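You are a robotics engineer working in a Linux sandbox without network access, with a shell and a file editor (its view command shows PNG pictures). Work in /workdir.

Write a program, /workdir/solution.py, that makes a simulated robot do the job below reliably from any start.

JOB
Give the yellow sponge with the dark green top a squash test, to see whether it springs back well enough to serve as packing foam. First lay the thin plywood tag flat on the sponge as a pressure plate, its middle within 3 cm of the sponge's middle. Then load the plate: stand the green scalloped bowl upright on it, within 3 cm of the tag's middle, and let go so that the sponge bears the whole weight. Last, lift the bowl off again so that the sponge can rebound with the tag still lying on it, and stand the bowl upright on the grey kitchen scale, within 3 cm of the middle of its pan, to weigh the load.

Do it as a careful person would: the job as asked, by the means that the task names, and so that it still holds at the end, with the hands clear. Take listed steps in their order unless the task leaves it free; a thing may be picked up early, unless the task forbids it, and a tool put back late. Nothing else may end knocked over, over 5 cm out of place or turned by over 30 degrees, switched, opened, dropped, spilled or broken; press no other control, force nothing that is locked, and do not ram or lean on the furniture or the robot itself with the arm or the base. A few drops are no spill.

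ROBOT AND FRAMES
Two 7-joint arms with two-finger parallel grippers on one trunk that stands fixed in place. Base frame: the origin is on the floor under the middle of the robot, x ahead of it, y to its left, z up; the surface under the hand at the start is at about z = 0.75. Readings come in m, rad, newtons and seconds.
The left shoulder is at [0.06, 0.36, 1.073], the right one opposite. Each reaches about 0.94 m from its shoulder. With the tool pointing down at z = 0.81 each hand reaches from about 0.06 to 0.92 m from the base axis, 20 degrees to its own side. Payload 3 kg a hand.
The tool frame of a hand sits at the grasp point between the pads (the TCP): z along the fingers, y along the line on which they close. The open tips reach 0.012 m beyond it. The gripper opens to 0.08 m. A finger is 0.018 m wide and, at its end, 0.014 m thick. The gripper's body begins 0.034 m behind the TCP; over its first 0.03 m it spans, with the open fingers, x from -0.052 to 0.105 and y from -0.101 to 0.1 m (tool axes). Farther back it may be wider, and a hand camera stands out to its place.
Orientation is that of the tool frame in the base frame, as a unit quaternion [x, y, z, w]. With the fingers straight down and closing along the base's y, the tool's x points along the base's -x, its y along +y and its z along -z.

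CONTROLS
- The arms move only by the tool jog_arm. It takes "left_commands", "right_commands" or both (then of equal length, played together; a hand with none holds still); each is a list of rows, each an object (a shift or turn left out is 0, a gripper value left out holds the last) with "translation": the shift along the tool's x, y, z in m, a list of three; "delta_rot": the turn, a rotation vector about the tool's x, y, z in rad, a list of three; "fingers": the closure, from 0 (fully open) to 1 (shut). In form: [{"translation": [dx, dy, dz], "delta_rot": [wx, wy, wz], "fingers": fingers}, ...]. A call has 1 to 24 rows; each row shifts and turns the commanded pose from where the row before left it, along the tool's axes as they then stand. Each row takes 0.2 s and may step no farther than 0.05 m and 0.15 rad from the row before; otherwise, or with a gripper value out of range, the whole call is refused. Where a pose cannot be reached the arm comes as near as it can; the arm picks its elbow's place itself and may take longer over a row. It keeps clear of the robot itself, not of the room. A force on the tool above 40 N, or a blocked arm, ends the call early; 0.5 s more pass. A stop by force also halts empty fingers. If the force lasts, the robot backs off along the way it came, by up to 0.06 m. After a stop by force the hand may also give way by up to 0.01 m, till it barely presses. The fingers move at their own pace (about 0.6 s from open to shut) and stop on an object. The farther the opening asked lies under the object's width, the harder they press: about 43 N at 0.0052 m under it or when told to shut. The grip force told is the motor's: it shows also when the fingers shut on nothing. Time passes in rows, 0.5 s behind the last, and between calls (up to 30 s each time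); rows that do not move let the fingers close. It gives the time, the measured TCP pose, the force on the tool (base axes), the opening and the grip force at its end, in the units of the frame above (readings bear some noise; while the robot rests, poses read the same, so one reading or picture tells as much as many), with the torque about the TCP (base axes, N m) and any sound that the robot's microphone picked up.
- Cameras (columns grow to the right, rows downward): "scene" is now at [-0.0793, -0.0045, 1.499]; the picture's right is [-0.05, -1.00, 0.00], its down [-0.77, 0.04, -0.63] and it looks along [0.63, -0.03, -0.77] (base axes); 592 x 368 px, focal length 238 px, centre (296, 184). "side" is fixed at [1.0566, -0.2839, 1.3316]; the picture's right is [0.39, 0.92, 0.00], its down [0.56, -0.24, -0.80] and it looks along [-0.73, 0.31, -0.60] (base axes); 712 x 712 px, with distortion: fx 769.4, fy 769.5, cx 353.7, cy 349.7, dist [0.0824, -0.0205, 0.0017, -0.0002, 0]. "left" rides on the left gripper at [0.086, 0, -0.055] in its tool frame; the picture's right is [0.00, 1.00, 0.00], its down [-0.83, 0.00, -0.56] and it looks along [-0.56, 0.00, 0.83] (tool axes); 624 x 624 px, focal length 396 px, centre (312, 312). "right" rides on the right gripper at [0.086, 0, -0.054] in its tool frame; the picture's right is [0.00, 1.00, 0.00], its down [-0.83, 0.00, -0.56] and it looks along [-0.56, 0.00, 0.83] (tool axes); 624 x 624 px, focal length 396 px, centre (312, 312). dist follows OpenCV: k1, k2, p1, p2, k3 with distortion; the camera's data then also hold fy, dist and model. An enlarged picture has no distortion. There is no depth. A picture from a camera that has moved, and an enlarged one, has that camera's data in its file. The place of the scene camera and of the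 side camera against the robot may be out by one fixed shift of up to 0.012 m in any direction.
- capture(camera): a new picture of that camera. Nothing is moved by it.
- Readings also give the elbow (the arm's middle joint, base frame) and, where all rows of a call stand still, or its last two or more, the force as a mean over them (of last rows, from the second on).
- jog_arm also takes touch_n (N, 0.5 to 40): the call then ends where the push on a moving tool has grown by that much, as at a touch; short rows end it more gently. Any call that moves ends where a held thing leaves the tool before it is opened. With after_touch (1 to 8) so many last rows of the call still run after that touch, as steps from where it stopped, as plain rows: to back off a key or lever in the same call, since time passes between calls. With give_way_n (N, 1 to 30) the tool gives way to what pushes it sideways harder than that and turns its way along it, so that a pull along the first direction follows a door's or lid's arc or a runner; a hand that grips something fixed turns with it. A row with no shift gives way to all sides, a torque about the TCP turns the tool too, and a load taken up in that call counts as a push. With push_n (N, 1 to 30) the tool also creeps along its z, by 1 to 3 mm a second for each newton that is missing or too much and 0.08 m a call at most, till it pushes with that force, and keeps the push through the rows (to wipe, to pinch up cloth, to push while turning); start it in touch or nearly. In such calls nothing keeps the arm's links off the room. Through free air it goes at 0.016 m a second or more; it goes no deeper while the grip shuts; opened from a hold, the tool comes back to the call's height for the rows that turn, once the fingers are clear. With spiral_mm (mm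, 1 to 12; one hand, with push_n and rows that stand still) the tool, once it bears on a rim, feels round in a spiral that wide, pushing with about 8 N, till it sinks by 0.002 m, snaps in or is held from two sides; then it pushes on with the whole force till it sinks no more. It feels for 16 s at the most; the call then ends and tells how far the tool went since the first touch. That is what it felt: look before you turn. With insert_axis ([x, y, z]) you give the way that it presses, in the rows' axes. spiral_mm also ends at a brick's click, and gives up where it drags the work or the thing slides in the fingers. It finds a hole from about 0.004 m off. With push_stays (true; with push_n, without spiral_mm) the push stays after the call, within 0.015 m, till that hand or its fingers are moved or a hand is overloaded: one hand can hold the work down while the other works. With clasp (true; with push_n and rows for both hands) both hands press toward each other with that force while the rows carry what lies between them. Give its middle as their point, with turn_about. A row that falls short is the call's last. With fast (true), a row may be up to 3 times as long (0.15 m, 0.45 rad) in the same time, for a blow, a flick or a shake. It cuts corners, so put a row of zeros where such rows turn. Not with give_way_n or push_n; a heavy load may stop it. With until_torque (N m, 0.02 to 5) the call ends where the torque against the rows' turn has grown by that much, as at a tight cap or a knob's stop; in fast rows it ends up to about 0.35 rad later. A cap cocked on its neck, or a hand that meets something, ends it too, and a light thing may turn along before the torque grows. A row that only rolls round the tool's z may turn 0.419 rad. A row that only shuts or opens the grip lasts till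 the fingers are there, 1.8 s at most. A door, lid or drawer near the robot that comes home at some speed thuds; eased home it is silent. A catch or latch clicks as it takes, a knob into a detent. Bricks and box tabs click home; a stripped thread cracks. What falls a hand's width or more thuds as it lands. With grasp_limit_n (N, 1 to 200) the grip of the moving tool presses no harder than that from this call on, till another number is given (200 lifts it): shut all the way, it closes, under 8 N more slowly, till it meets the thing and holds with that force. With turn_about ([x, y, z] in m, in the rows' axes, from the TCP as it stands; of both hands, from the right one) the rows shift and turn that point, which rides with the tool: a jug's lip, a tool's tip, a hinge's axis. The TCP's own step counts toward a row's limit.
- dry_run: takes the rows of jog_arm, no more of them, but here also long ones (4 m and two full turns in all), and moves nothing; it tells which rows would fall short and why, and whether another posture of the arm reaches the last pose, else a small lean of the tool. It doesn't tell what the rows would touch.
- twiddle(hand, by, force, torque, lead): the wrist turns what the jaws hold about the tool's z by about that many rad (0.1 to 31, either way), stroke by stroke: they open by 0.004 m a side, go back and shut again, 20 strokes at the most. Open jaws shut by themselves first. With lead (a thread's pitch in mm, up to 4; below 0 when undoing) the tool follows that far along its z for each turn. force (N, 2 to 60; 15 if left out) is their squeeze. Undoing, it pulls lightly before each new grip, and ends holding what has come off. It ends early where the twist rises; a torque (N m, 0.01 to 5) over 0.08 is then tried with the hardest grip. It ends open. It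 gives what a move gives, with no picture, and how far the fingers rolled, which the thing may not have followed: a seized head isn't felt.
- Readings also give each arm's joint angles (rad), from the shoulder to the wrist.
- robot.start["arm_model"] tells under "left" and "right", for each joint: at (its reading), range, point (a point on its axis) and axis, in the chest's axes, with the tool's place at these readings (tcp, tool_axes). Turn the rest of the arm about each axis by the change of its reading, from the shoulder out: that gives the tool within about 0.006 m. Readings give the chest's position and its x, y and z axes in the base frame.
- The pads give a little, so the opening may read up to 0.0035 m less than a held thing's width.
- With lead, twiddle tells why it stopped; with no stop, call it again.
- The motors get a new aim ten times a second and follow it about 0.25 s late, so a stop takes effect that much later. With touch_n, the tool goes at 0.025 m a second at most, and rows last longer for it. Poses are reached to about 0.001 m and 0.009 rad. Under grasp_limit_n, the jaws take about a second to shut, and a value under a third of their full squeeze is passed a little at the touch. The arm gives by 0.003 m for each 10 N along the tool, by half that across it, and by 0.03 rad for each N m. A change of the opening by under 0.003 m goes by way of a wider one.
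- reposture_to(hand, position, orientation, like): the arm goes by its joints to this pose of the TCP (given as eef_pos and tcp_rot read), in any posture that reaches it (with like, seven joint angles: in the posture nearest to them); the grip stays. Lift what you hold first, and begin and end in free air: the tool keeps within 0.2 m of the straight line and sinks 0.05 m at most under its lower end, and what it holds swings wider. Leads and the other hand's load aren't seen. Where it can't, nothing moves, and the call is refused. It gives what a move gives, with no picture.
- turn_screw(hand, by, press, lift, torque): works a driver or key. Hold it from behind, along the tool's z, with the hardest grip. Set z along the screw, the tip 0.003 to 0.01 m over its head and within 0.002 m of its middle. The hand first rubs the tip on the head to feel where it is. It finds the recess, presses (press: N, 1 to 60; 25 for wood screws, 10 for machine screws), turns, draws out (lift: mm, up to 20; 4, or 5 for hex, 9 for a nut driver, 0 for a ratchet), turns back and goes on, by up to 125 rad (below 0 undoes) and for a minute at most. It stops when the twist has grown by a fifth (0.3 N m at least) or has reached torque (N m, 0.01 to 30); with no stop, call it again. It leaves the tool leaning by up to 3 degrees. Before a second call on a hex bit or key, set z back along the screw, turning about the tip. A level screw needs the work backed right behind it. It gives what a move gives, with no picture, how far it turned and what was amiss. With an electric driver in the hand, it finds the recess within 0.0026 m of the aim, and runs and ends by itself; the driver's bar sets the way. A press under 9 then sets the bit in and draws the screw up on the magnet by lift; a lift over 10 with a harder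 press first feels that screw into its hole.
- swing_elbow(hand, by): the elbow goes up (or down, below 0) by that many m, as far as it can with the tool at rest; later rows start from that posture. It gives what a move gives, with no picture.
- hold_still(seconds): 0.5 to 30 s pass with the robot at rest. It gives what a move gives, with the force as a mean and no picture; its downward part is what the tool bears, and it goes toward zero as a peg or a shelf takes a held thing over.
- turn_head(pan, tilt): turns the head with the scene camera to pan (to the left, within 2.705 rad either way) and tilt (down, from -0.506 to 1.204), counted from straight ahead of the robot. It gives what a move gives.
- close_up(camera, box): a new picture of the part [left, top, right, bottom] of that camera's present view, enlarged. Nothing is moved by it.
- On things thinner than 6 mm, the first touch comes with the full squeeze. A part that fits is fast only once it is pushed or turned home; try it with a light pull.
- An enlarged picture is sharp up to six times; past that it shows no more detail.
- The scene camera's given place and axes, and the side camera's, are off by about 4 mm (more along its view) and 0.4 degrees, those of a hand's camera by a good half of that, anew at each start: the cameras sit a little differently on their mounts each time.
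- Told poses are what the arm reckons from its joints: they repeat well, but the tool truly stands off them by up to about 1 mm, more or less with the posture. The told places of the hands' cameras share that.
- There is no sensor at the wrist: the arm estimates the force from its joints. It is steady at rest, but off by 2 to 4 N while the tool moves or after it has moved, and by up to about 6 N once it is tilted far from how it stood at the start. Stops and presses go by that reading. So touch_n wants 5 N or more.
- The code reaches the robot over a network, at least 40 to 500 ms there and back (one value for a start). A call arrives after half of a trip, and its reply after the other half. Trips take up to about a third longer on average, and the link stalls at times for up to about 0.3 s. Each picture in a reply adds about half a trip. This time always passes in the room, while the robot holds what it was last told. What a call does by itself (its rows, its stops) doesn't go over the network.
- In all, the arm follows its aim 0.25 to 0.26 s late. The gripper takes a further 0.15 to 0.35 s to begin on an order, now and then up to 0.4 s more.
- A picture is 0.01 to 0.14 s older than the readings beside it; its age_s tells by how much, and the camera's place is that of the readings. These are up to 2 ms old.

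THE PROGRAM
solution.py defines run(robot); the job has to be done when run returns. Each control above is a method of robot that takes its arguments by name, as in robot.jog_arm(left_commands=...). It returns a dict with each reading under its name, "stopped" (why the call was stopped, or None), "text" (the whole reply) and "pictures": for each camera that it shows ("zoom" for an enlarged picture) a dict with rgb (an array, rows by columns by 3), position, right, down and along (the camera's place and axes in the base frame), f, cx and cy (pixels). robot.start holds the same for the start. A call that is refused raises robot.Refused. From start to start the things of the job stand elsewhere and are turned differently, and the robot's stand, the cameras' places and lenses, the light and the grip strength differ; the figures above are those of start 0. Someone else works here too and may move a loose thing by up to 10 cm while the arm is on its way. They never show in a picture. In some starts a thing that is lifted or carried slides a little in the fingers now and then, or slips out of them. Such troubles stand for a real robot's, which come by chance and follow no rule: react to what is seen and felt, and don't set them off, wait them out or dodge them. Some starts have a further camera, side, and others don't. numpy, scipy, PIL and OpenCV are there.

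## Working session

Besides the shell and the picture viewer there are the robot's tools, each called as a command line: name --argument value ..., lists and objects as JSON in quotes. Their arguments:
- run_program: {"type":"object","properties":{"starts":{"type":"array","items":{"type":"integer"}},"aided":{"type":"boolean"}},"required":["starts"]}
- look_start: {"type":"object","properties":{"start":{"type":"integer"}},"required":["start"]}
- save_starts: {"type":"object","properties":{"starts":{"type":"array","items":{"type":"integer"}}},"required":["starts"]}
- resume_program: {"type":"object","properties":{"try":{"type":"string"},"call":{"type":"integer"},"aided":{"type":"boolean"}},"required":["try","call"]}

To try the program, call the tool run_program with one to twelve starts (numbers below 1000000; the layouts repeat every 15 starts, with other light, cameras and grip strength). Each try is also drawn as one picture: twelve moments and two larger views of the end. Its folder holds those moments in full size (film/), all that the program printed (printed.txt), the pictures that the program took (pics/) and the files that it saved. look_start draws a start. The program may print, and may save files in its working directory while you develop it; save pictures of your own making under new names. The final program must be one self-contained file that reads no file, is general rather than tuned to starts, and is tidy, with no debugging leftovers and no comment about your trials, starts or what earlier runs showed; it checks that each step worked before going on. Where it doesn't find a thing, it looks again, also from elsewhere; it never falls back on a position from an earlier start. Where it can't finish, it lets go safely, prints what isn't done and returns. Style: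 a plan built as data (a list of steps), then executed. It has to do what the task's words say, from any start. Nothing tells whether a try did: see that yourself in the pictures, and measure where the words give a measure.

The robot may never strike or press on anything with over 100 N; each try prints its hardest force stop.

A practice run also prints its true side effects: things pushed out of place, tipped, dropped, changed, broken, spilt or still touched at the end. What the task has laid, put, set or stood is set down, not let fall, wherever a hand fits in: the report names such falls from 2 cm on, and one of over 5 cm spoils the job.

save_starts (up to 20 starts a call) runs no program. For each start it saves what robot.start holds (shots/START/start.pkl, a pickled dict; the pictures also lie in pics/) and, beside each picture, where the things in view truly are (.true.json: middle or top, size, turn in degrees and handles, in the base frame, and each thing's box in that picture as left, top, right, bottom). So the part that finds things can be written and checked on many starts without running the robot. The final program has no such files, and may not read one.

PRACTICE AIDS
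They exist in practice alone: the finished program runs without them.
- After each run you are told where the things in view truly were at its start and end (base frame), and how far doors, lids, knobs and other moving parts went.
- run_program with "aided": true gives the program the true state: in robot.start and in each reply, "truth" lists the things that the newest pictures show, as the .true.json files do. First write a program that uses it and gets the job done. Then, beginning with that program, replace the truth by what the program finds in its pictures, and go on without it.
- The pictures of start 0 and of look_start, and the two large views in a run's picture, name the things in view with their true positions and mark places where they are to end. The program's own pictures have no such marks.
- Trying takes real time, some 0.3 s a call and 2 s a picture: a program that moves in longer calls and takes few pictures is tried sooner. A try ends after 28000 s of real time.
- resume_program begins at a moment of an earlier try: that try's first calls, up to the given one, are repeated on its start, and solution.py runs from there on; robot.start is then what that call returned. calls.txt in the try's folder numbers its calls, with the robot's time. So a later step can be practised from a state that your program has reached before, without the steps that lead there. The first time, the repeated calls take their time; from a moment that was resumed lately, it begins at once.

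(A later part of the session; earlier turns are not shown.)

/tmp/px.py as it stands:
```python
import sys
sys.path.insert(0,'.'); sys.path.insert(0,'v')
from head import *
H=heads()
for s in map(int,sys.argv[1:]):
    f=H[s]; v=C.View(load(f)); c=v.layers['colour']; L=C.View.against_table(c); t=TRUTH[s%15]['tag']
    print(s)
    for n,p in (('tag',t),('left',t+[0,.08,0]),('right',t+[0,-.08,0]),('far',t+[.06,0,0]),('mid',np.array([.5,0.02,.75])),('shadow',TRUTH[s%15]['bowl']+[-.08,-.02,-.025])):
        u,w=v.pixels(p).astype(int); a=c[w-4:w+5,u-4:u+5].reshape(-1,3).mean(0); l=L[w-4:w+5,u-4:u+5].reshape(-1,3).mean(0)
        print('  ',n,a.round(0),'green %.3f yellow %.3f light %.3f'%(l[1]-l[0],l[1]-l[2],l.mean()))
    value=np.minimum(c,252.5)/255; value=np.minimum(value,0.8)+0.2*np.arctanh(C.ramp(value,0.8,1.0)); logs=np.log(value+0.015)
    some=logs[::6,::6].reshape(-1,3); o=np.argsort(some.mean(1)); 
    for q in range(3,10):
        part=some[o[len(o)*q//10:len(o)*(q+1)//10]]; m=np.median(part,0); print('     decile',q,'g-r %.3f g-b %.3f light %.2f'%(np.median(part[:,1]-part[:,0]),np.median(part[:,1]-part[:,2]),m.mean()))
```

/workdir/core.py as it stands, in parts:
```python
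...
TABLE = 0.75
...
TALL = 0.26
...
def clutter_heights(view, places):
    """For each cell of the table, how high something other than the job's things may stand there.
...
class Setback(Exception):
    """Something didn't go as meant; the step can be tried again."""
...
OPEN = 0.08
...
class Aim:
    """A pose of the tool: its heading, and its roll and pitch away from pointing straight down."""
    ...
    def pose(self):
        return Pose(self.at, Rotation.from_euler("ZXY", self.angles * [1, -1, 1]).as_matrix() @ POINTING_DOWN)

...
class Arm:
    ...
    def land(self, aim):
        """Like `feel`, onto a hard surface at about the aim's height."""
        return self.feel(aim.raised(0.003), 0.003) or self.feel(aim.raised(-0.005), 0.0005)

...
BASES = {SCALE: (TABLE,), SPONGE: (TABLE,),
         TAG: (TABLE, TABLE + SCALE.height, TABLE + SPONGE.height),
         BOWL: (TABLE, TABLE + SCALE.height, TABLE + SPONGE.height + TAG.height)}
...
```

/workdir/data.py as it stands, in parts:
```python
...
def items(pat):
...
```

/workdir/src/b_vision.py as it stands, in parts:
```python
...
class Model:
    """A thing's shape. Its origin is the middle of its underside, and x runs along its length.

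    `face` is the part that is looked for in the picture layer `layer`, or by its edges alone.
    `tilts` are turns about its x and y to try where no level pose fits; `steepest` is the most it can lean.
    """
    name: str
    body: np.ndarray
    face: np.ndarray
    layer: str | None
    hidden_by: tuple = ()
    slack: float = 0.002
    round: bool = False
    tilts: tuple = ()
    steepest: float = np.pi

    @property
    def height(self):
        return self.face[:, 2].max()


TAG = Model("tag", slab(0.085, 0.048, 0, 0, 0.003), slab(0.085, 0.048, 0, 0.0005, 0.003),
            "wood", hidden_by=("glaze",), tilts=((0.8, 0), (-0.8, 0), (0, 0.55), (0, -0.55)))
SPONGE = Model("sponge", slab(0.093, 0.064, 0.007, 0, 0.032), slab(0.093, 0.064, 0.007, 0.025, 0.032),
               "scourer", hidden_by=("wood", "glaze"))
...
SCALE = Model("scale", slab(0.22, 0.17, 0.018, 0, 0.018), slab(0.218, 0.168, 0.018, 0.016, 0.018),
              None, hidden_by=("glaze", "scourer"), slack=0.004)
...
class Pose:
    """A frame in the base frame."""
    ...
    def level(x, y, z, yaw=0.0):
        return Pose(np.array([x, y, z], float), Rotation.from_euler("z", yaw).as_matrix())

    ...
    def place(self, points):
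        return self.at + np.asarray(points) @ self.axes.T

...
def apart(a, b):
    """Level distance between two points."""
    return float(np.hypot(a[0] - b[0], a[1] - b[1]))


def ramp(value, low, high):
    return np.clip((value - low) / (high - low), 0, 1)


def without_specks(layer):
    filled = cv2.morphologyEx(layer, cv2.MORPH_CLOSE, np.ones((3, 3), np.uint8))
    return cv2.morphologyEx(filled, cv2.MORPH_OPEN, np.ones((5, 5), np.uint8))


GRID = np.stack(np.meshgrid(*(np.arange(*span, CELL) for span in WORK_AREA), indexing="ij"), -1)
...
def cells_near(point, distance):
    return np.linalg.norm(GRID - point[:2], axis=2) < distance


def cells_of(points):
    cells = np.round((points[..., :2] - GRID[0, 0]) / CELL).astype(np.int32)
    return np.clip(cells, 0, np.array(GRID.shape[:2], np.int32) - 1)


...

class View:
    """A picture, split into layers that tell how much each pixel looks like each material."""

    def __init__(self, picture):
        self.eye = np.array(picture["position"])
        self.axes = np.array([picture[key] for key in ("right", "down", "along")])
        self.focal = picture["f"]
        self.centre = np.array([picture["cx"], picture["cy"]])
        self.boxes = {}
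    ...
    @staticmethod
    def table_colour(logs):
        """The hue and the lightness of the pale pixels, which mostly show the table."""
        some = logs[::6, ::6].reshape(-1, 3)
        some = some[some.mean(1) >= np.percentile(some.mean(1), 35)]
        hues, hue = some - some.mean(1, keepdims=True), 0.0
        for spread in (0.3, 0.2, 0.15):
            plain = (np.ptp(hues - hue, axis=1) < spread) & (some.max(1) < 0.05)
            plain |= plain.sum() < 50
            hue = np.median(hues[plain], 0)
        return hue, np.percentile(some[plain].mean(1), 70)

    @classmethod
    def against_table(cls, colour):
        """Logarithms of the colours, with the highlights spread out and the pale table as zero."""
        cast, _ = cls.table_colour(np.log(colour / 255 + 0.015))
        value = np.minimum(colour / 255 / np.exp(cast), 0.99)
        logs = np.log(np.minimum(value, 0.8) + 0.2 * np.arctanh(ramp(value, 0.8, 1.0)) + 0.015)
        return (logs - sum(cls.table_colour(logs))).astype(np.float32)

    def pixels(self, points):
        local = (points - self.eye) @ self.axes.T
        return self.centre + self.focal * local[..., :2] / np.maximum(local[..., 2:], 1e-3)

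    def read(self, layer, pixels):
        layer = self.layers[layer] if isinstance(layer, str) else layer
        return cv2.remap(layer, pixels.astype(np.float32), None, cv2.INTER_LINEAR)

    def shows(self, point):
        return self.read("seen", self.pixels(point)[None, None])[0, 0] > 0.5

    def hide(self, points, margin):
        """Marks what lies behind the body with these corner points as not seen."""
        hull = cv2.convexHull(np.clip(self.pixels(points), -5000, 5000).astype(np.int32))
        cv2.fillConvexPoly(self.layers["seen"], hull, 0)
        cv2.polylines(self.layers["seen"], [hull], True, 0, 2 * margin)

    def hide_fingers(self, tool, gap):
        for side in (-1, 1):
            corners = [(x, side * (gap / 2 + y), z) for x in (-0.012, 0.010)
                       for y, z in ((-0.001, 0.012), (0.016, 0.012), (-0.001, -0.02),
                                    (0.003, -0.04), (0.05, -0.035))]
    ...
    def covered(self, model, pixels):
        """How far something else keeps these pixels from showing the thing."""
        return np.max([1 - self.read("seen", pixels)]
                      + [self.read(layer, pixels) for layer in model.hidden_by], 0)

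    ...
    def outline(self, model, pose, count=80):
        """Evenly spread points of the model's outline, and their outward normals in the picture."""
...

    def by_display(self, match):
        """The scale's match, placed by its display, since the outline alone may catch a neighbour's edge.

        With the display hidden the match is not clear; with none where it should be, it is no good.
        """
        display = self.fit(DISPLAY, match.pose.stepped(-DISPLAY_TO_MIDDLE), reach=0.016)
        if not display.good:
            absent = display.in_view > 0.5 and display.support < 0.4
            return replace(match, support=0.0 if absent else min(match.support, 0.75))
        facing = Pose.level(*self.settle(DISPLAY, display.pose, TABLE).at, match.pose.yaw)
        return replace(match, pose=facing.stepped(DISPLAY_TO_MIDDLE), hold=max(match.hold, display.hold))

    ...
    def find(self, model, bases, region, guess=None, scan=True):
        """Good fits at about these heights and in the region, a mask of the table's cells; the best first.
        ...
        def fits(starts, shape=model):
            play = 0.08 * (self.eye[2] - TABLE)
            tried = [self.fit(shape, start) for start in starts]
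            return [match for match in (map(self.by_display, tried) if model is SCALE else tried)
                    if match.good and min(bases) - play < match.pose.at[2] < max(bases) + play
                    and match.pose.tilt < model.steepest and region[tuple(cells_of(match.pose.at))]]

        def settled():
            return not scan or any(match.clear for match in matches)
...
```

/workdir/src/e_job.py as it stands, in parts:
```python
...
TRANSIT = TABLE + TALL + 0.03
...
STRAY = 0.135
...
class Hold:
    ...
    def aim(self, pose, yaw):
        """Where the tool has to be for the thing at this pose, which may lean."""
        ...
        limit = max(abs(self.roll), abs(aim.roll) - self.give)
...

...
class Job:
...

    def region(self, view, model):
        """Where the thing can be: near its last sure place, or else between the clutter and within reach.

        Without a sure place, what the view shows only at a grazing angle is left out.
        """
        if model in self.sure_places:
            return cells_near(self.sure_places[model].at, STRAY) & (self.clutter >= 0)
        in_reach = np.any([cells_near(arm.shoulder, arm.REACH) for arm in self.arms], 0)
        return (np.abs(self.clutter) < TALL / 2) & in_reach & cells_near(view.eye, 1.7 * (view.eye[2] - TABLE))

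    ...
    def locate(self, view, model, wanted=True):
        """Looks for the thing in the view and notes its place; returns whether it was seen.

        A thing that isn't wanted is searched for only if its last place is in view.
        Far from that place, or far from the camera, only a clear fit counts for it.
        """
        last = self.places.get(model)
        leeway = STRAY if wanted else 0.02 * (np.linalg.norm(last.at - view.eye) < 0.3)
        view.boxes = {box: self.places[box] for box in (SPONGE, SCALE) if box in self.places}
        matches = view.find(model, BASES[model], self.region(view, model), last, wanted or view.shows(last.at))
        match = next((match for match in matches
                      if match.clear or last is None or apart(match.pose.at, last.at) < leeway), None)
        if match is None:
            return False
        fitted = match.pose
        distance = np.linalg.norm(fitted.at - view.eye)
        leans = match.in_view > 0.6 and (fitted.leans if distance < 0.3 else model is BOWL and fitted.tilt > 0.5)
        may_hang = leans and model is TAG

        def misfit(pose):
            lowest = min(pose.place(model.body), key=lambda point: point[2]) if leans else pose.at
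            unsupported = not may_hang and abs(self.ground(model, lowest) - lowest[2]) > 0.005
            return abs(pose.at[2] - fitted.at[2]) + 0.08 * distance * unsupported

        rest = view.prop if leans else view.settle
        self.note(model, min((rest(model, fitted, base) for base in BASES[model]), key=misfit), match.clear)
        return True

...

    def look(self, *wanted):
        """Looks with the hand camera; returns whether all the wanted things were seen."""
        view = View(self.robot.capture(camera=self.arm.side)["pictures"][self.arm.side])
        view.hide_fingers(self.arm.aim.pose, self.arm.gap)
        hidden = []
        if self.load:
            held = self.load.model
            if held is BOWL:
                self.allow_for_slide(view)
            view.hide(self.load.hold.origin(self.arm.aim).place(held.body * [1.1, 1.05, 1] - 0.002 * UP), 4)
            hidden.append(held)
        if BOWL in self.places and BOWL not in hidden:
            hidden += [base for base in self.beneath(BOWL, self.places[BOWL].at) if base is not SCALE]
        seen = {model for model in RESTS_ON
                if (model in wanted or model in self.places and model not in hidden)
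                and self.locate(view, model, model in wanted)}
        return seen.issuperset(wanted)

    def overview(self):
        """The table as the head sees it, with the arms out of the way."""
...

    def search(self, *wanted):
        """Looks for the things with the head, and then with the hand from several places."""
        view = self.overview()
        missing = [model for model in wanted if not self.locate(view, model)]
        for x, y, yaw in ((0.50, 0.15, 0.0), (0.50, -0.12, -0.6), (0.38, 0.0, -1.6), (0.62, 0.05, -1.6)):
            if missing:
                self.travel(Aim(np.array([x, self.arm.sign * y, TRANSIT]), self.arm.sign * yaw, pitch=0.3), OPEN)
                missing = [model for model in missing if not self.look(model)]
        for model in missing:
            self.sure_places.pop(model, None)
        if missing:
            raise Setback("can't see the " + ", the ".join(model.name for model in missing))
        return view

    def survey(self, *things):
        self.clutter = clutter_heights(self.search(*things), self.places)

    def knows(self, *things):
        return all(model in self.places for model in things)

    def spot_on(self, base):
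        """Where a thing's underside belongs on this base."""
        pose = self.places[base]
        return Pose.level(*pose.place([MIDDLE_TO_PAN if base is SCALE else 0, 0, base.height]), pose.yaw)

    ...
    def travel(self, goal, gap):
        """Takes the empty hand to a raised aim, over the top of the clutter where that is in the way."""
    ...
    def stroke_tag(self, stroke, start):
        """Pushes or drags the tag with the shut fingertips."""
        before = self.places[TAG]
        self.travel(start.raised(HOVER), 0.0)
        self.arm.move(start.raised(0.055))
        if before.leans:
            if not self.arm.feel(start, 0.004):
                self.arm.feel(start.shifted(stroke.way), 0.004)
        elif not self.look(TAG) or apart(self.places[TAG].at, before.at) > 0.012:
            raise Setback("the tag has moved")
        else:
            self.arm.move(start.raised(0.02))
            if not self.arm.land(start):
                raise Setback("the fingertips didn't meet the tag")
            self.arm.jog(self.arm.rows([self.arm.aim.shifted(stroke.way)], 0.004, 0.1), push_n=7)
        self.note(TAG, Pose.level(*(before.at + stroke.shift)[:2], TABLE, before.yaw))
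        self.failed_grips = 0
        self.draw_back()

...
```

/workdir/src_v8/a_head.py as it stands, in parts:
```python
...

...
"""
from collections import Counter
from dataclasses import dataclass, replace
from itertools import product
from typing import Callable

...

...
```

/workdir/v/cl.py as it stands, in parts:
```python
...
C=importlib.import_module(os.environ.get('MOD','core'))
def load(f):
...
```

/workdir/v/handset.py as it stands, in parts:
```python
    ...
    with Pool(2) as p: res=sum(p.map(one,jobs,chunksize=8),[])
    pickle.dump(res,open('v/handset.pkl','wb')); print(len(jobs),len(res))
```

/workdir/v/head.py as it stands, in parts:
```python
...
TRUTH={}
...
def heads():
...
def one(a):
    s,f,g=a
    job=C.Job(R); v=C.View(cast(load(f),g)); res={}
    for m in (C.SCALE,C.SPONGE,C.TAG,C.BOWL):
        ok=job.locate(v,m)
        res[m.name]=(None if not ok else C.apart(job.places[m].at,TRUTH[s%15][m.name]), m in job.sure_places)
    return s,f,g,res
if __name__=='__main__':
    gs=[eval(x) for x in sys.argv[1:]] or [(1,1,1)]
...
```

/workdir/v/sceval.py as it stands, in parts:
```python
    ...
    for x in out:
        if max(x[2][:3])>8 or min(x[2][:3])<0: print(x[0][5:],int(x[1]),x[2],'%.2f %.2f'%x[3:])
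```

View /tmp/m.png

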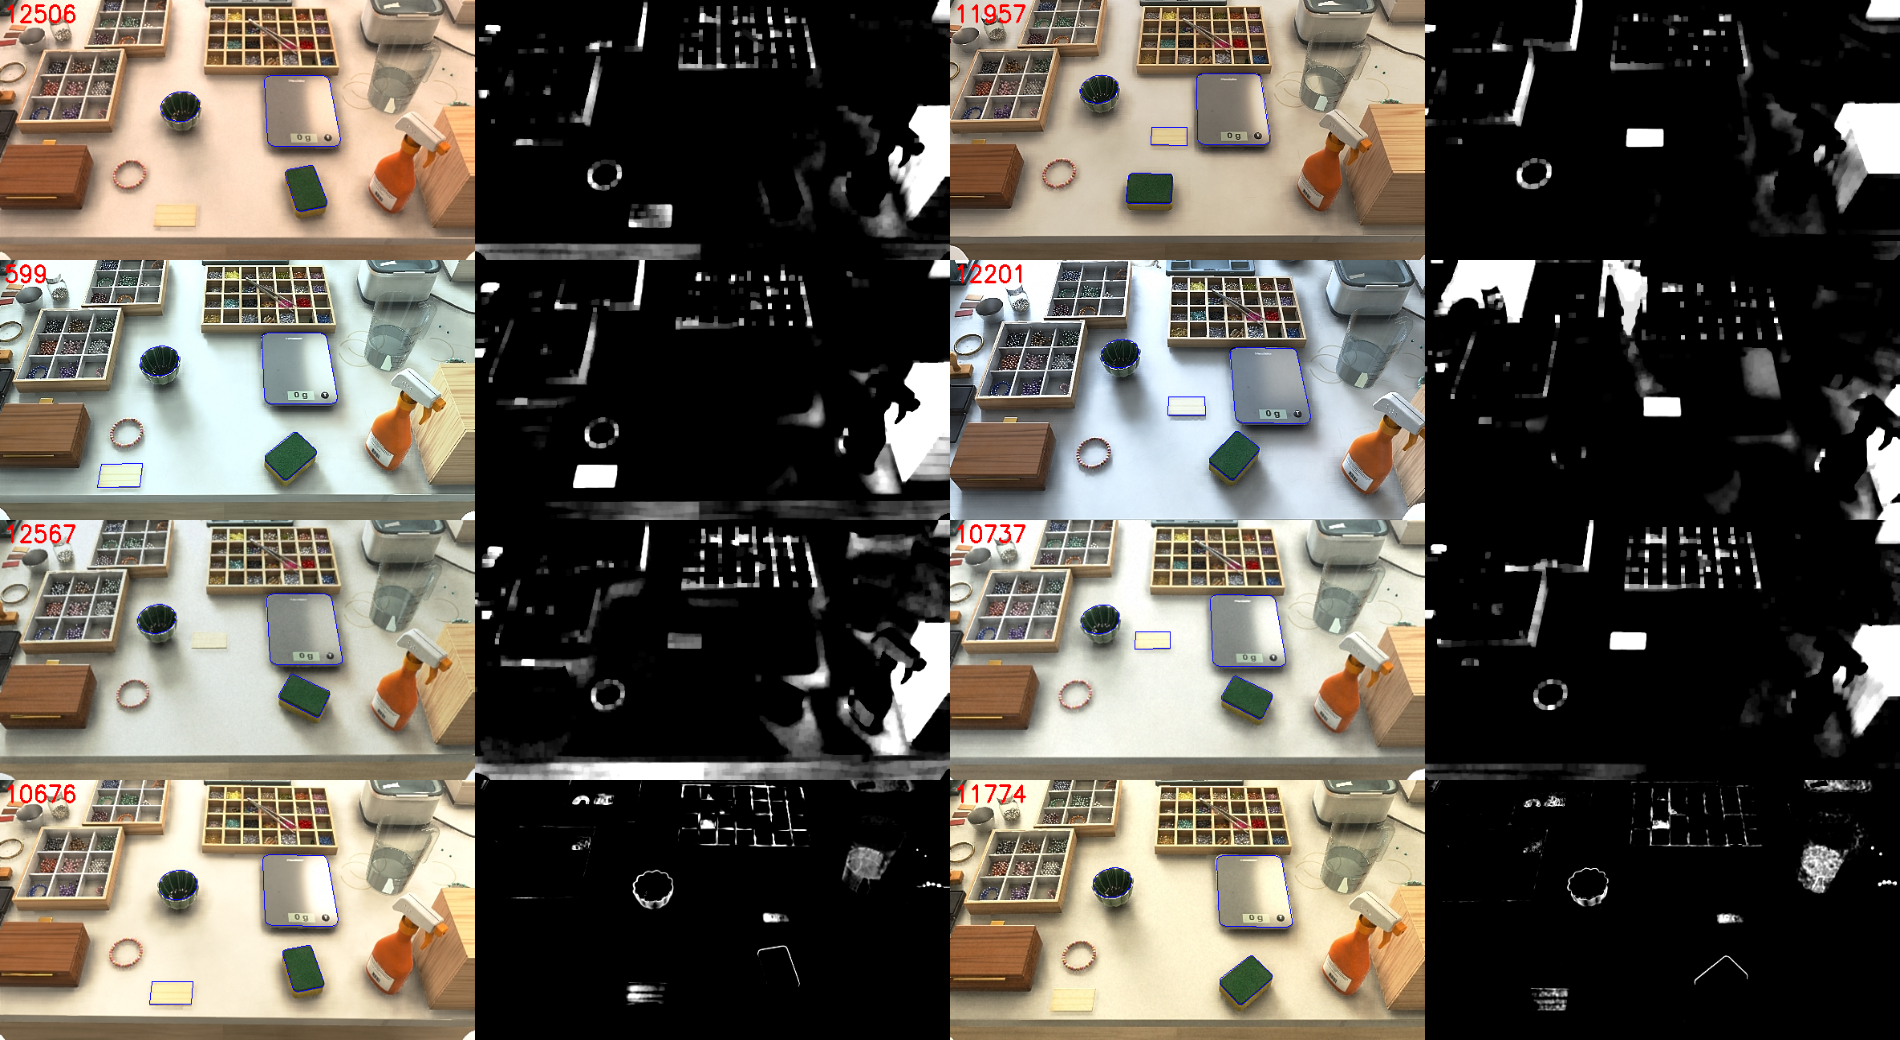

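```bash
cd /workdir && python - <<'E'
s=open('src/b_vision.py').read()
old=s[s.index('        """Logarithms of the colours, with the highlights'):s.index("        logs = np.log(np.minimum(value, 0.8)")]
new='''        """Logarithms of the colours, with the highlights spread out and the pale table as zero.

        A colour that is cut off at the top of the range is taken to be as strong as the strongest.
        """
        cast, _ = cls.table_colour(np.log(colour / 255 + 0.015))
        value = np.minimum(colour / 255 / np.exp(cast), 0.99)
        value += ramp(colour, 247, 253) * (value.max(2, keepdims=True) - value)
'''
open('src/b_vision.py','w').write(s.replace(old,new))
E
./build.sh; python v/head.py
cat > v/handeval.py <<'E'
import sys,os
sys.path.insert(0,'/tmp'); sys.path.insert(0,'.'); sys.path.insert(0,'v')
from head import *
from itertools import groupby
G=eval(sys.argv[1]) if len(sys.argv)>1 else (1,1,1)
def one(items):
    v=C.View(cast(load(items[0][1]),G)); out=[]; M={m.name:m for m in (C.TAG,C.SPONGE,C.BOWL,C.SCALE)}
    for s,f,n,at,axes,iv,sup in items:
        ms=v.find(M[n],C.BASES[M[n]],np.ones(C.GRID.shape[:2],bool),C.Pose.level(*(at+[.003,-.003,0]),C.Pose(at,axes).yaw),False)
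        out.append((f,n,iv,sup,(ms[0].in_view,ms[0].support,C.apart(ms[0].pose.at,at)) if ms else None))
    return out
if __name__=='__main__':
    data=pickle.load(open('v/handset.pkl','rb'))
    with Pool(2) as p: res=sum(p.map(one,[list(g) for _,g in groupby(data,key=lambda x:x[1])],chunksize=8),[])
    for n in ('tag','sponge','bowl','scale'):
        r=[x for x in res if x[1]==n and x[3]>0.85 and x[2]>0.4]; ok=[x for x in r if x[4]]
        print(n,len(r),'lost',len(r)-len(ok),'unclear',sum(x[4][1]<=0.85 for x in ok),'mean support %.4f'%np.mean([x[4][1] for x in ok]),'moved>4mm',sum(x[4][2]>0.004 for x in ok))
        if os.environ.get('V'):
            for x in r:
                if not x[4] or x[4][1]<=0.85 or x[4][2]>0.004: print('    ',x[0][5:],'%.2f %.2f'%x[2:4],x[4] and np.round(x[4],3))
E
echo OLD; MOD=old8 python v/handeval.py; echo NEW; V=1 python v/handeval.py
```

```text
cast (1, 1, 1) 103 pictures
   scale missed [] wrong [] unclear 10 [8, 13, 22, 6044, 721, 10188, 10676, 11896, 11957, 12872]
   sponge missed [] wrong [] unclear 0 []
   tag missed [11652, 11774, 12506, 12567] wrong [] unclear 0 []
   bowl missed [] wrong [(660, 'sure'), (11347, 'sure')] unclear 0 []
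OLD
tag 358 lost 0 unclear 1 mean support 0.9965 moved>4mm 0
sponge 185 lost 0 unclear 0 mean support 0.9627 moved>4mm 0
bowl 168 lost 0 unclear 9 mean support 0.9368 moved>4mm 8
scale 176 lost 3 unclear 15 mean support 0.9400 moved>4mm 1
NEW
tag 358 lost 2 unclear 1 mean support 0.9962 moved>4mm 3
     018_start21/pics/013_left.png 1.00 1.00 [1.    0.825 0.   ]
     028_start10249/pics/133_left.png 0.99 1.00 None
     028_start10432/pics/023_left.png 1.00 0.97 [1.    1.    0.007]
     051_start11713/pics/010_left.png 1.00 1.00 [1.    0.95  0.004]
     051_start11713/pics/013_left.png 1.00 0.86 None
     051_start12079/pics/013_left.png 1.00 1.00 [1.    0.988 0.005]
sponge 185 lost 0 unclear 4 mean support 0.9626 moved>4mm 0
     020_start37/pics/029_left.png 1.00 0.86 [1.   0.85 0.  ]
     023_start416/pics/444_left.png 0.53 0.93 [0.65  0.788 0.   ]
     051_start11713/pics/029_left.png 0.95 0.89 [1.    0.838 0.   ]
     051_start11713/pics/077_left.png 0.96 0.90 [1.   0.85 0.  ]
bowl 168 lost 1 unclear 12 mean support 0.9317 moved>4mm 13
     011_start12/pics/020_left.png 0.49 0.90 [0.5   0.875 0.006]
     011_start13/pics/033_left.png 1.00 0.91 [1.    0.825 0.005]
     011_start13/pics/037_left.png 1.00 0.88 [1.    0.825 0.003]
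     020_start2040/pics/032_left.png 1.00 1.00 [1.    0.95  0.004]
     020_start38/pics/037_left.png 1.00 0.89 [1.    0.85  0.001]
     020_start7045/pics/037_left.png 1.00 0.90 [1.    0.838 0.001]
     023_start416/pics/036_left.png 1.00 0.90 [1.    0.788 0.002]
     023_start721/pics/010_left.png 0.46 0.97 [0.462 0.919 0.004]
     028_start10615/pics/033_left.png 1.00 0.97 [1.    0.925 0.005]
     044_start11042/pics/037_left.png 1.00 0.86 [1.    0.85  0.001]
     044_start11347/pics/032_left.png 1.00 0.86 [1.    0.788 0.002]
     044_start11408/pics/032_left.png 1.00 0.94 [1.    0.912 0.004]
     051_start11713/pics/074_left.png 1.00 0.96 None
     051_start11957/pics/033_left.png 1.00 0.93 [1.    0.825 0.007]
     051_start11957/pics/036_left.png 1.00 0.89 [1.    0.825 0.004]
     051_start12018/pics/038_left.png 1.00 0.95 [1.    0.95  0.005]
     051_start12079/pics/033_left.png 1.00 0.93 [1.    0.825 0.006]
     051_start12079/pics/075_left.png 1.00 0.89 [1.    0.775 0.005]
     055_start12201/pics/107_left.png 1.00 0.90 [1.    0.912 0.005]
     055_start12323/pics/032_left.png 1.00 0.93 [1.    0.838 0.009]
     055_start12445/pics/037_left.png 1.00 0.95 [1.    0.938 0.006]
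scale 176 lost 3 unclear 12 mean support 0.9410 moved>4mm 1
     019_start26/pics/074_left.png 0.65 0.92 None
     019_start29/pics/085_left.png 0.68 0.94 [0.738 0.763 0.   ]
     019_start35/pics/088_left.png 0.50 0.90 [0.662 0.811 0.004]
     020_start2040/pics/066_left.png 0.79 0.87 [0.812 0.815 0.   ]
     020_start37/pics/074_left.png 0.88 0.87 [0.875 0.843 0.   ]
     020_start9047/pics/029_left.png 1.00 0.86 [1.   0.85 0.  ]
     023_start660/pics/066_left.png 0.74 0.92 [0.775 0.806 0.   ]
     028_start10188/pics/102_left.png 0.71 0.91 [0.825 0.833 0.   ]
     028_start10371/pics/069_left.png 0.72 0.95 [0.762 0.787 0.001]
     044_start10859/pics/090_left.png 0.65 0.98 [0.725 0.724 0.   ]
     044_start10920/pics/106_left.png 0.72 0.93 [0.788 0.825 0.   ]
     051_start11469/pics/113_left.png 0.54 0.93 None
     051_start11530/pics/080_left.png 0.70 0.93 [0.7   0.768 0.   ]
     051_start11835/pics/069_left.png 0.68 0.89 [0.762 0.787 0.   ]
     055_start12201/pics/099_left.png 0.70 0.91 None
```

```bash
cd /workdir && cat > v/cmp.py <<'E'
import sys
sys.path.insert(0,'/tmp'); sys.path.insert(0,'.'); sys.path.insert(0,'v')
from head import *
import old8 as O
ims=[]
for a in sys.argv[1:]:
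    f,layer=a.split(':'); f=heads()[int(f)] if f.isdigit() else 'runs/'+f
    im=cv2.imread(f); g=lambda M:cv2.cvtColor((np.clip(M.View(load(f)).layers[layer],0,1)*255).astype(np.uint8),cv2.COLOR_GRAY2BGR)
    ims.append(cv2.resize(np.hstack([im,g(O),g(C)]),(900,260)))
if len(ims)%2: ims.append(ims[0]*0)
cv2.imwrite('/tmp/m.png',np.vstack([np.hstack(ims[i:i+2]) for i in range(0,len(ims),2)]))
E
python v/cmp.py 028_start10249/pics/133_left.png:wood 051_start11713/pics/013_left.png:wood 051_start11713/pics/074_left.png:hollow 11652:wood 11774:wood 12506:wood; python /tmp/px.py 11652 11774 12506 | grep -v decile
```

```text
11652
   tag [237. 222. 183.] green 0.001 yellow 0.123 light 0.051
   left [161. 151. 142.] green 0.007 yellow -0.013 light -0.296
   right [228. 220. 212.] green 0.035 yellow -0.044 light 0.085
   far [229. 221. 214.] green 0.037 yellow -0.048 light 0.094
   mid [228. 221. 214.] green 0.040 yellow -0.046 light 0.091
   shadow [159. 149. 138.] green 0.004 yellow 0.008 light -0.303
11774
   tag [254. 241. 181.] green 0.007 yellow 0.121 light -0.000
   left [199. 185. 150.] green -0.012 yellow 0.025 light -0.241
   right [254. 243. 209.] green -0.024 yellow -0.043 light 0.076
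   far [170. 147. 117.] green -0.085 yellow 0.057 light -0.464
   mid [253. 244. 209.] green -0.025 yellow -0.044 light 0.080
   shadow [183. 172. 138.] green -0.000 yellow 0.035 light -0.319
12506
   tag [254. 222. 161.] green 0.006 yellow 0.177 light -0.027
   left [254. 222. 197.] green -0.010 yellow -0.024 light 0.047
   right [250. 217. 191.] green 0.002 yellow -0.014 light 0.016
   far [253. 221. 196.] green -0.006 yellow -0.022 light 0.041
   mid [254. 223. 197.] green -0.008 yellow -0.021 light 0.052
   shadow [203. 178. 154.] green 0.017 yellow -0.000 light -0.193
```

View /tmp/m.png

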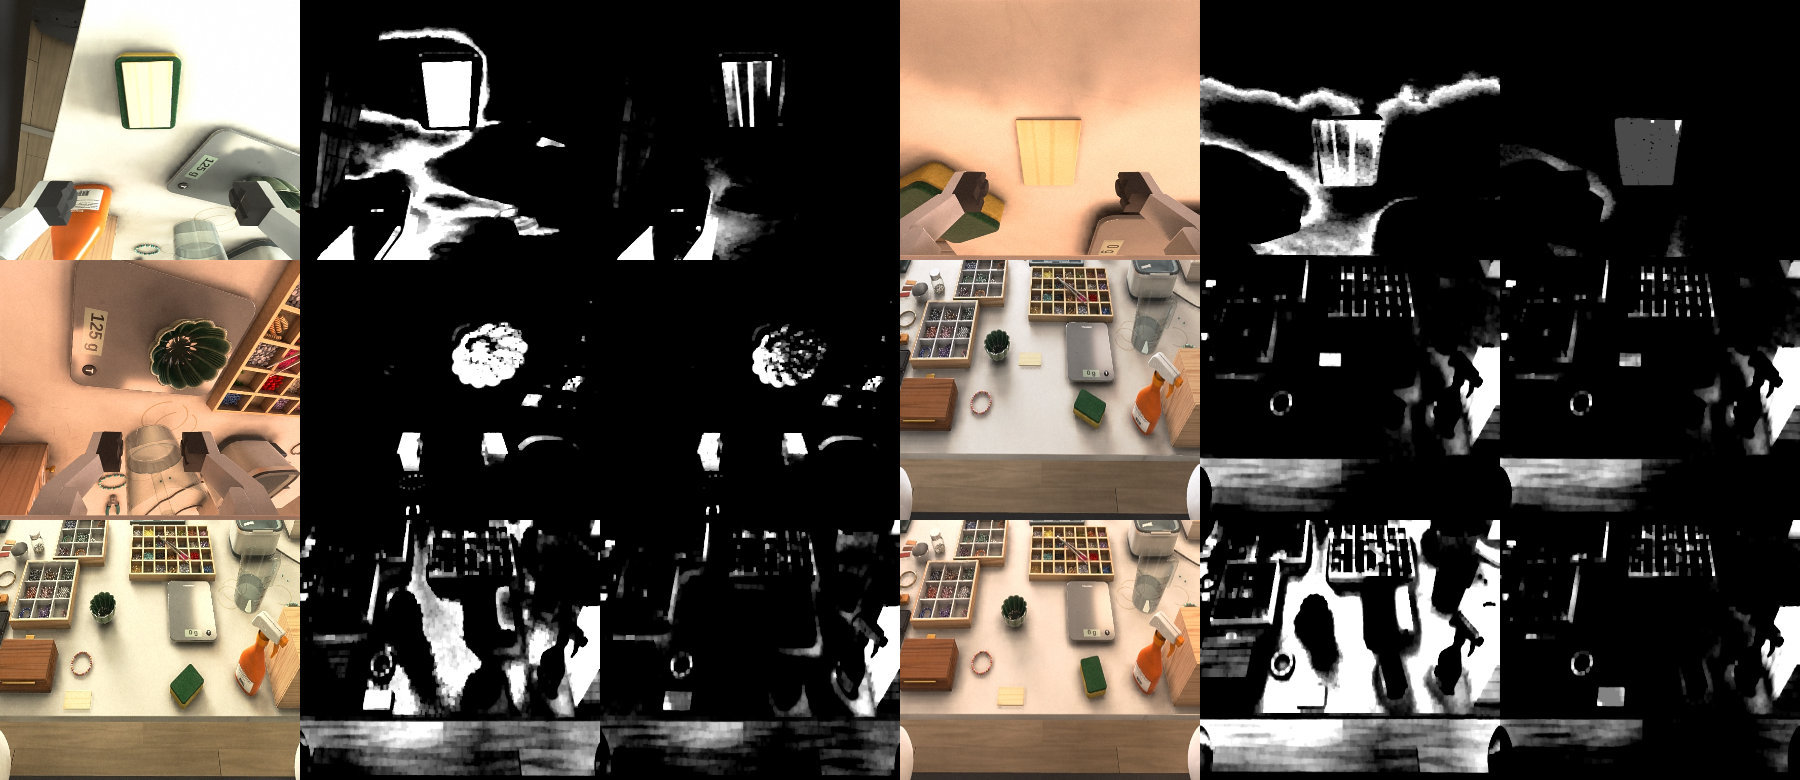

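```bash
cd /workdir && cp src_v8/b_vision.py src/b_vision.py && uniq -c runs/055_start12811/printed.txt | head -30; echo; uniq -c runs/055_start12506/printed.txt | head; echo;  uniq -c runs/055_start12445/printed.txt; ls runs/055_start12811/pics/*_zoom.png | head -4; python v/cl.py $(ls runs/055_start12811/pics/*_zoom.png | sed -n '1p;3p')
```

```text
      1 done: find the four things
     20 setback: the tag wasn't where it had been
      1 not done: lay the tag on the sponge; stand the bowl on the tag; let the sponge bear the bowl; stand the bowl on the scale; see that the tag still lies on the sponge

      1 done: find the four things
      1 setback: no arm reaches both the tag and its place
      1 setback: there is no room to move the tag
      2 setback: no arm reaches both the tag and its place
      1 setback: there is no room to move the tag
     15 setback: no arm reaches both the tag and its place
      1 not done: lay the tag on the sponge; stand the bowl on the tag; let the sponge bear the bowl; stand the bowl on the scale; see that the tag still lies on the sponge

      1 done: find the four things
      1 done: lay the tag on the sponge
      1 done: stand the bowl on the tag
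      1 done: let the sponge bear the bowl
      1 setback: the bowl slipped out of the fingers
      1 setback: no arm reaches both the bowl and its place
      1 done: stand the bowl on the scale
      1 done: see that the tag still lies on the sponge
      1 done: take the hands clear
runs/055_start12811/pics/006_zoom.png
runs/055_start12811/pics/043_zoom.png
runs/055_start12811/pics/066_zoom.png
runs/055_start12811/pics/089_zoom.png
runs/055_start12811/pics/006_zoom.png {'scale': [0.552, -0.106, 0.75], 'sponge': [0.427, 0.129, 0.75], 'tag': [0.526, 0.187, 0.75], 'bowl': [0.643, 0.218, 0.75]}
runs/055_start12811/pics/066_zoom.png {'scale': [0.552, -0.106, 0.75], 'sponge': [0.427, 0.129, 0.75], 'tag': [0.543, 0.266, 0.75], 'bowl': [0.643, 0.218, 0.75]}
(380, 530, 3)
```

View /tmp/m.png

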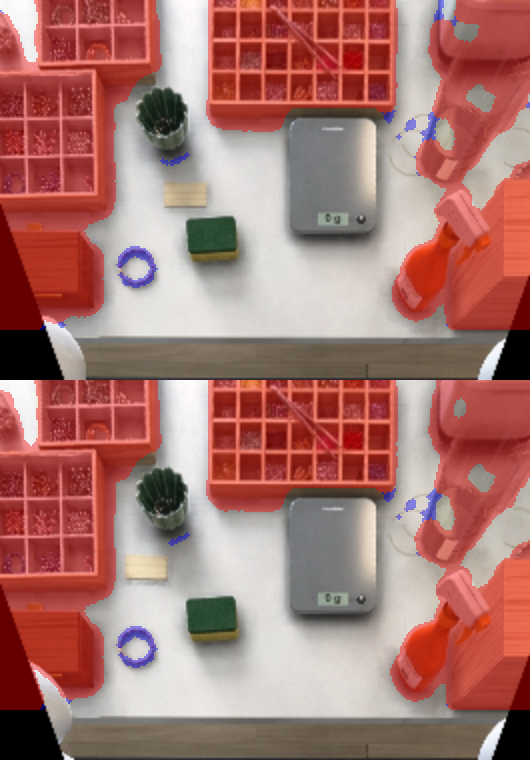

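```bash
cd /workdir && python - <<'E'
def sub(path, old, new):
    s=open(path).read(); assert s.count(old)==1,(path,old,s.count(old)); open(path,'w').write(s.replace(old,new))
V='src/b_vision.py'; J='src/e_job.py'
sub('src/a_head.py','from collections import Counter\n','from collections import Counter\nfrom copy import copy\n')
s=open(V).read()
old=s[s.index('class View:'):s.index('    def pixels(self')]
new='''def table_colour(logs):
    """The hue and the lightness of the pale pixels, which mostly show the table."""
    some = logs[::6, ::6].reshape(-1, 3)
    some = some[some.mean(1) >= np.percentile(some.mean(1), 35)]
    plain = (np.ptp(some, axis=1) < 0.3) & (some.max(1) < 0.05)
    pale = some[plain] if plain.sum() > 50 else some
    return np.median(pale - pale.mean(1, keepdims=True), 0), np.percentile(pale.mean(1), 70)


def without_cast(colour):
    """The colours with a grey table. One that is cut off at the top is taken as the pixel's strongest."""
    balanced = colour / np.exp(table_colour(np.log(colour / 255 + 0.015))[0])
    return balanced + ramp(colour, 247, 253) * (balanced.max(2, keepdims=True) - balanced)


def against_table(colour):
    """Logarithms of the colours, with the highlights spread out and the pale table as zero."""
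    value = np.minimum(colour, 252.5) / 255
    logs = np.log(np.minimum(value, 0.8) + 0.2 * np.arctanh(ramp(value, 0.8, 1.0)) + 0.015)
    return (logs - sum(table_colour(logs))).astype(np.float32)


def materials(colour, glare):
    """Layers that tell how much each pixel looks like each material. In glare, wood may seem greenish."""
    red, green, blue = cv2.split(against_table(colour))
    greenness, yellowness, light = green - red, green - blue, (red + green + blue) / 3
    warmth = (yellowness - greenness) * (1 + ramp(light, 0.05, 0.3))
    wood = (ramp(warmth, 0.04, 0.13) * ramp(yellowness, 0.62, 0.5)
            * np.maximum(ramp(greenness, 0.03, -0.01), glare) * ramp(light, -0.75, -0.5))
    glaze = np.maximum(ramp(greenness, 0.04, 0.10) * ramp(light, -0.05, -0.25), ramp(light, -1.3, -1.7))
    hollow = (np.maximum(ramp(greenness, 0.16, 0.3), ramp(light, -1.1, -1.5))
              * ramp(yellowness - 0.5 * greenness, 0.11, 0.06))
    hollow = np.maximum(hollow, ramp(light, -1.6, -1.9) * ramp(greenness, 0.15, 0.05))
    olive = (ramp(greenness + 0.5 * yellowness, 0.08, 0.16) * ramp(greenness, 0.0, 0.04)
             * ramp(yellowness, 0.55, 0.45))
    return {
        "wood": without_specks(wood),
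        "scourer": ramp(greenness, 0.2, 0.35) * ramp(yellowness, 0.23, 0.32),
        "glaze": without_specks(glaze * ramp(yellowness, 0.35, 0.27)),
        "hollow": without_specks(hollow),
        "deep green": without_specks(np.maximum(hollow, ramp(greenness, 0.16, 0.3))),
        "green": without_specks(np.maximum(hollow, olive)),
        "display": ramp(greenness + yellowness, 0.05, 0.12) * ramp(greenness, 0.0, 0.04) * ramp(light, -1.1, -0.7),
        "light": light,
        "tint": np.hypot(greenness, yellowness) * (1 - glare),
    }


class View:
    """A picture, split into layers, and its camera."""

    def __init__(self, picture):
        self.eye = np.array(picture["position"])
        self.axes = np.array([picture[key] for key in ("right", "down", "along")])
        self.focal = picture["f"]
        self.centre = np.array([picture["cx"], picture["cy"]])
        self.boxes = {}
        colour = cv2.GaussianBlur(picture["rgb"].astype(np.float32), (0, 0), 0.9)
        self.layers = {"colour": colour, "seen": np.ones(colour.shape[:2], np.float32),
                       **materials(colour, ramp(colour[..., :2].min(2), 240, 248))}

    def rebalanced(self):
        """The view with its colour cast taken out first, which suits bright pictures with a strong cast."""
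        view, colour = copy(self), self.layers["colour"]
        view.layers = {**self.layers, **materials(without_cast(colour), ramp(colour[..., 0], 240, 248))}
        return view

'''
sub(V,old,new)
sub(V,'''    def by_display(self, match):''','''    def is_filled(self, model, pose):
        """Whether the thing's own colour fills its outline, as far as nothing covers it."""
        points, _ = self.outline(model, pose, 24)
        pixels = self.pixels(pose.place(points * np.array([[[0.3, 0.3, 1]], [[0.55, 0.55, 1]], [[0.8, 0.8, 1]]])))
        return np.mean(self.read(model.layer, pixels) + self.covered(model, pixels) > 0.1)

    def by_display(self, match):''')
E
./build.sh; cat > v/fill.py <<'E'
"""Fill of true and of false tag fits."""
import sys,os
sys.path.insert(0,'.'); sys.path.insert(0,'v')
from head import *
ALL=np.ones(C.GRID.shape[:2],bool)
def true(x):
    s,f,n,at,axes,iv,sup=x; v=C.View(load(f)); return f,iv,sup,v.is_filled(C.TAG,C.Pose(at,axes))
def false(a):
    s,f=a; v=C.View(load(f)); T=TRUTH[s%15]; out=[]
    reg=~C.cells_near(T['tag'],0.05)&(C.GRID[...,0]>0.25)&C.cells_near(v.eye,1.7*(v.eye[2]-.75))&(C.cells_near(np.array([.06,.36]),.83)|C.cells_near(np.array([.06,-.36]),.83))
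    for k,w in enumerate((v,v.rebalanced())):
        for m in w.find(C.TAG,C.BASES[C.TAG],reg): out.append((f,k,m.pose.at.round(3),m.in_view,m.support,m.clear,w.is_filled(C.TAG,m.pose)))
    return out
if __name__=='__main__':
    data=[x for x in pickle.load(open('v/handset.pkl','rb')) if x[2]=='tag']
    with Pool(2) as p:
        r=p.map(true,data,chunksize=8); a=np.array([x[3] for x in r]); print('true',len(a),np.percentile(a,[0,1,2,5,50]).round(2))
        for x in r:
            if x[3]<0.9: print('   ',x[0][5:],'%.2f %.2f fill %.2f'%x[1:])
        r=sum(p.map(false,list(heads().items())+[(12506,f) for f in sorted(glob.glob('runs/055_start12506/pics/*_left.png'))[1:12]],chunksize=4),[])
    pickle.dump(r,open('/tmp/false.pkl','wb'))
    for k in (0,1):
      for cl in (True,False):
        a=np.array([x[6] for x in r if x[1]==k and x[5]==cl]); print('false',k,'clear' if cl else 'unclear',len(a),np.histogram(a,[0,.5,.6,.7,.8,.9,1.01])[0])
    for x in r:
        if x[5] and x[6]>0.7: print('   ',x[0][5:],x[1],x[2],'%.2f %.2f %d %.2f'%x[3:])
E
time python v/fill.py | head -70
```

```text
true 378 [0.69 0.98 1.   1.   1.  ]
    051_start11713/pics/077_left.png 0.91 0.78 fill 0.69
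false 0 clear 7 [1 2 1 2 0 1]
false 0 unclear 24 [5 0 2 8 1 8]
false 1 clear 7 [1 2 1 1 0 2]
false 1 unclear 24 [ 5  0  3 10  1  5]
    051_start11591/pics/006_zoom.png 0 [0.727 0.31  0.768] 0.88 0.86 1 0.97
    051_start11591/pics/006_zoom.png 1 [0.747 0.317 0.75 ] 0.86 0.87 1 0.97
    055_start12506/pics/010_left.png 0 [ 0.735 -0.234  0.795] 1.00 0.89 1 0.71
    055_start12506/pics/010_left.png 1 [ 0.735 -0.234  0.795] 1.00 0.89 1 0.71
    055_start12506/pics/036_left.png 0 [ 0.742 -0.236  0.794] 1.00 0.86 1 0.79
    055_start12506/pics/061_left.png 1 [0.758 0.044 0.748] 1.00 0.88 1 1.00
real	0m50.252s
user	1m33.588s
sys	0m4.759s
```

```bash
cd /workdir && python - <<'E'
def sub(path, old, new):
    s=open(path).read(); assert s.count(old)==1,(path,old,s.count(old)); open(path,'w').write(s.replace(old,new))
V='src/b_vision.py'; J='src/e_job.py'
sub(V,'''        pixels = self.pixels(pose.place(points * np.array([[[0.3, 0.3, 1]], [[0.55, 0.55, 1]], [[0.8, 0.8, 1]]])))
        return np.mean(self.read(model.layer, pixels) + self.covered(model, pixels) > 0.1)
''','''        pixels = self.pixels(pose.place([points * [share, share, 1] for share in (0.3, 0.55, 0.8)]))
        return np.mean(self.read(model.layer, pixels) + self.covered(model, pixels) > 0.1) > 0.85
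''')
sub(V,'''                    and match.pose.tilt < model.steepest and region[tuple(cells_of(match.pose.at))]]
''','''                    and match.pose.tilt < model.steepest and region[tuple(cells_of(match.pose.at))]
                    and (model is not TAG or self.is_filled(model, match.pose))]
''')
sub(V,'''    @property
    def clear(self):
        return self.support > 0.85 and self.in_view > 0.55
''','''    @property
    def sharp(self):
        return self.support > 0.85

    @property
    def clear(self):
        return self.sharp and self.in_view > 0.55
''')
s=open(J).read()
old=s[s.index('    def region(self'):s.index('        if match is None:')]
new='''    def region(self, view, model, widely):
        """Where to look for the thing: near its last sure place, and widely between the clutter as well.

        What is out of reach, or in view only at a grazing angle, is left out of the wide region.
        """
        in_reach = np.any([cells_near(arm.shoulder, arm.REACH) for arm in self.arms], 0)
        wide = (np.abs(self.clutter) < TALL / 2) & in_reach & cells_near(view.eye, 1.7 * (view.eye[2] - TABLE))
        if model not in self.sure_places:
            return wide
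        return (cells_near(self.sure_places[model].at, STRAY) & (self.clutter >= 0)) | (wide & widely)

    def note(self, model, pose, sure=True):
        self.places[model] = pose
        if sure:
            self.sure_places[model] = pose

    def locate(self, view, model, wanted=True, widely=False):
        """Looks for the thing in the view and notes its place; returns whether it was seen.

        A thing that isn't wanted is searched for only if its last place is in view.
        Far from its place, or unwanted and far from the camera, only a clear fit counts for it.
        """
        last, region = self.places.get(model), self.region(view, model, widely)
        leeway = STRAY if wanted else 0.02 * (np.linalg.norm(last.at - view.eye) < 0.3)
        known = [pose.at for pose in (last, self.sure_places.get(model)) if pose and (wanted or pose is last)]
        view.boxes = {box: self.places[box] for box in (SPONGE, SCALE) if box in self.places}
        matches = view.find(model, BASES[model], region, last, wanted or view.shows(last.at))
        if wanted and not any(match.sharp for match in matches):
            others = view.rebalanced().find(model, BASES[model], region, last)
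            matches = [match for match in others if match.clear] + matches
        match = next((match for match in matches
                      if match.clear or all(apart(match.pose.at, at) < leeway for at in known)), None)
'''
sub(J,old,new)
sub(J,'''    def look(self, *wanted):''','''    def look(self, *wanted, widely=False):''')
sub(J,'''                and self.locate(view, model, model in wanted)}''','''                and self.locate(view, model, model in wanted, widely and model in wanted)}''')
s=open(J).read()
old=s[s.index('    def search(self'):s.index('    def knows(self')]
new='''    def search(self, *wanted):
        """Looks for the things with the head, and with the hand from several places till they show clearly.

        Returns the head's view and the places of the things in it.
        """
        view = self.overview()
        seen = {model for model in wanted if self.locate(view, model, widely=True)}
        in_view = dict(self.sure_places)
        for x, y, yaw in ((0.50, 0.15, 0.0), (0.50, -0.12, -0.6), (0.38, 0.0, -1.6), (0.62, 0.05, -1.6)):
            doubtful = [model for model in wanted
                        if model not in seen or self.places[model] is not self.sure_places.get(model)]
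            if doubtful:
                self.travel(Aim(np.array([x, self.arm.sign * y, TRANSIT]), self.arm.sign * yaw, pitch=0.3), OPEN)
                seen |= {model for model in doubtful if self.look(model, widely=True)}
        missing = [model for model in wanted if model not in seen]
        if missing:
            raise Setback("can't see the " + ", the ".join(model.name for model in missing))
        return view, {**self.places, **in_view}

    def survey(self, *things):
        view, places = self.search(*things)
        self.clutter = clutter_heights(view.rebalanced(), places)

'''
sub(J,old,new)
sub(J,'''            if not self.arm.land(start):
                raise Setback("the fingertips didn't meet the tag")
''','''            if not self.arm.land(start) or not -0.0015 < self.arm.aim.at[2] - start.at[2] < 0.004:
                raise Setback("the fingertips didn't meet the tag")
''')
E
./build.sh; sed -i 's/ok=job.locate(v,m)$/ok=job.locate(v,m)/' v/head.py; python v/head.py "(1,1,1)" "(1.12,1,0.88)" "(0.9,1.0,1.1)" "(1.15,1.15,1.15)"; echo OLD;  MOD=old8 PYTHONPATH=/tmp python v/head.py "(1.12,1,0.88)" "(0.9,1.0,1.1)" "(1.15,1.15,1.15)"
```

```text
cast (1, 1, 1) 103 pictures
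   scale missed [10676] wrong [] unclear 9 [8, 13, 22, 6044, 721, 10188, 11896, 11957, 12872]
   sponge missed [] wrong [] unclear 0 []
   tag missed [12567] wrong [] unclear 0 []
   bowl missed [] wrong [(660, 'sure'), (11347, 'sure')] unclear 0 []
cast (1.12, 1, 0.88) 103 pictures
   scale missed [8, 10188, 10676, 11774, 11896, 11957] wrong [(22, ''), (12384, '')] unclear 4 [13, 6044, 721, 12872]
   sponge missed [] wrong [] unclear 3 [8, 22, 416]
   tag missed [10, 5, 12, 23, 3041, 416, 10798, 11225, 11652, 11774, 12140] wrong [(24, ''), (29, ''), (30, ''), (34, ''), (35, ''), (38, ''), (172, 'sure'), (10127, ''), (11408, ''), (11469, ''), (12384, ''), (12689, '')] unclear 2 [31, 12567]
   bowl missed [12384] wrong [(660, 'sure'), (10676, ''), (11042, ''), (11347, 'sure'), (11957, '')] unclear 0 []
cast (0.9, 1.0, 1.1) 103 pictures
   scale missed [10188, 10676, 10920, 11774] wrong [] unclear 8 [8, 13, 22, 6044, 721, 11896, 11957, 12872]
   sponge missed [] wrong [] unclear 0 []
   tag missed [12, 35, 416, 10676, 11225, 11652, 11774, 12201, 12567] wrong [] unclear 0 []
   bowl missed [] wrong [(660, 'sure'), (11347, 'sure')] unclear 1 [12323]
cast (1.15, 1.15, 1.15) 103 pictures
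   scale missed [599, 10676, 12506] wrong [(11774, '')] unclear 5 [13, 22, 6044, 11957, 12872]
   sponge missed [] wrong [] unclear 0 []
   tag missed [5, 6, 12, 27, 30, 1039, 599, 11225, 12201] wrong [(32, ''), (11774, '')] unclear 0 []
   bowl missed [] wrong [(660, 'sure'), (11347, 'sure'), (12506, '')] unclear 0 []
OLDTraceback (most recent call last):
  File "/workdir/v/head.py", line 2, in <module>
    import sys,glob,json,cv2,numpy as np,re,os,pickle
ModuleNotFoundError: No module named 'cv2'
```

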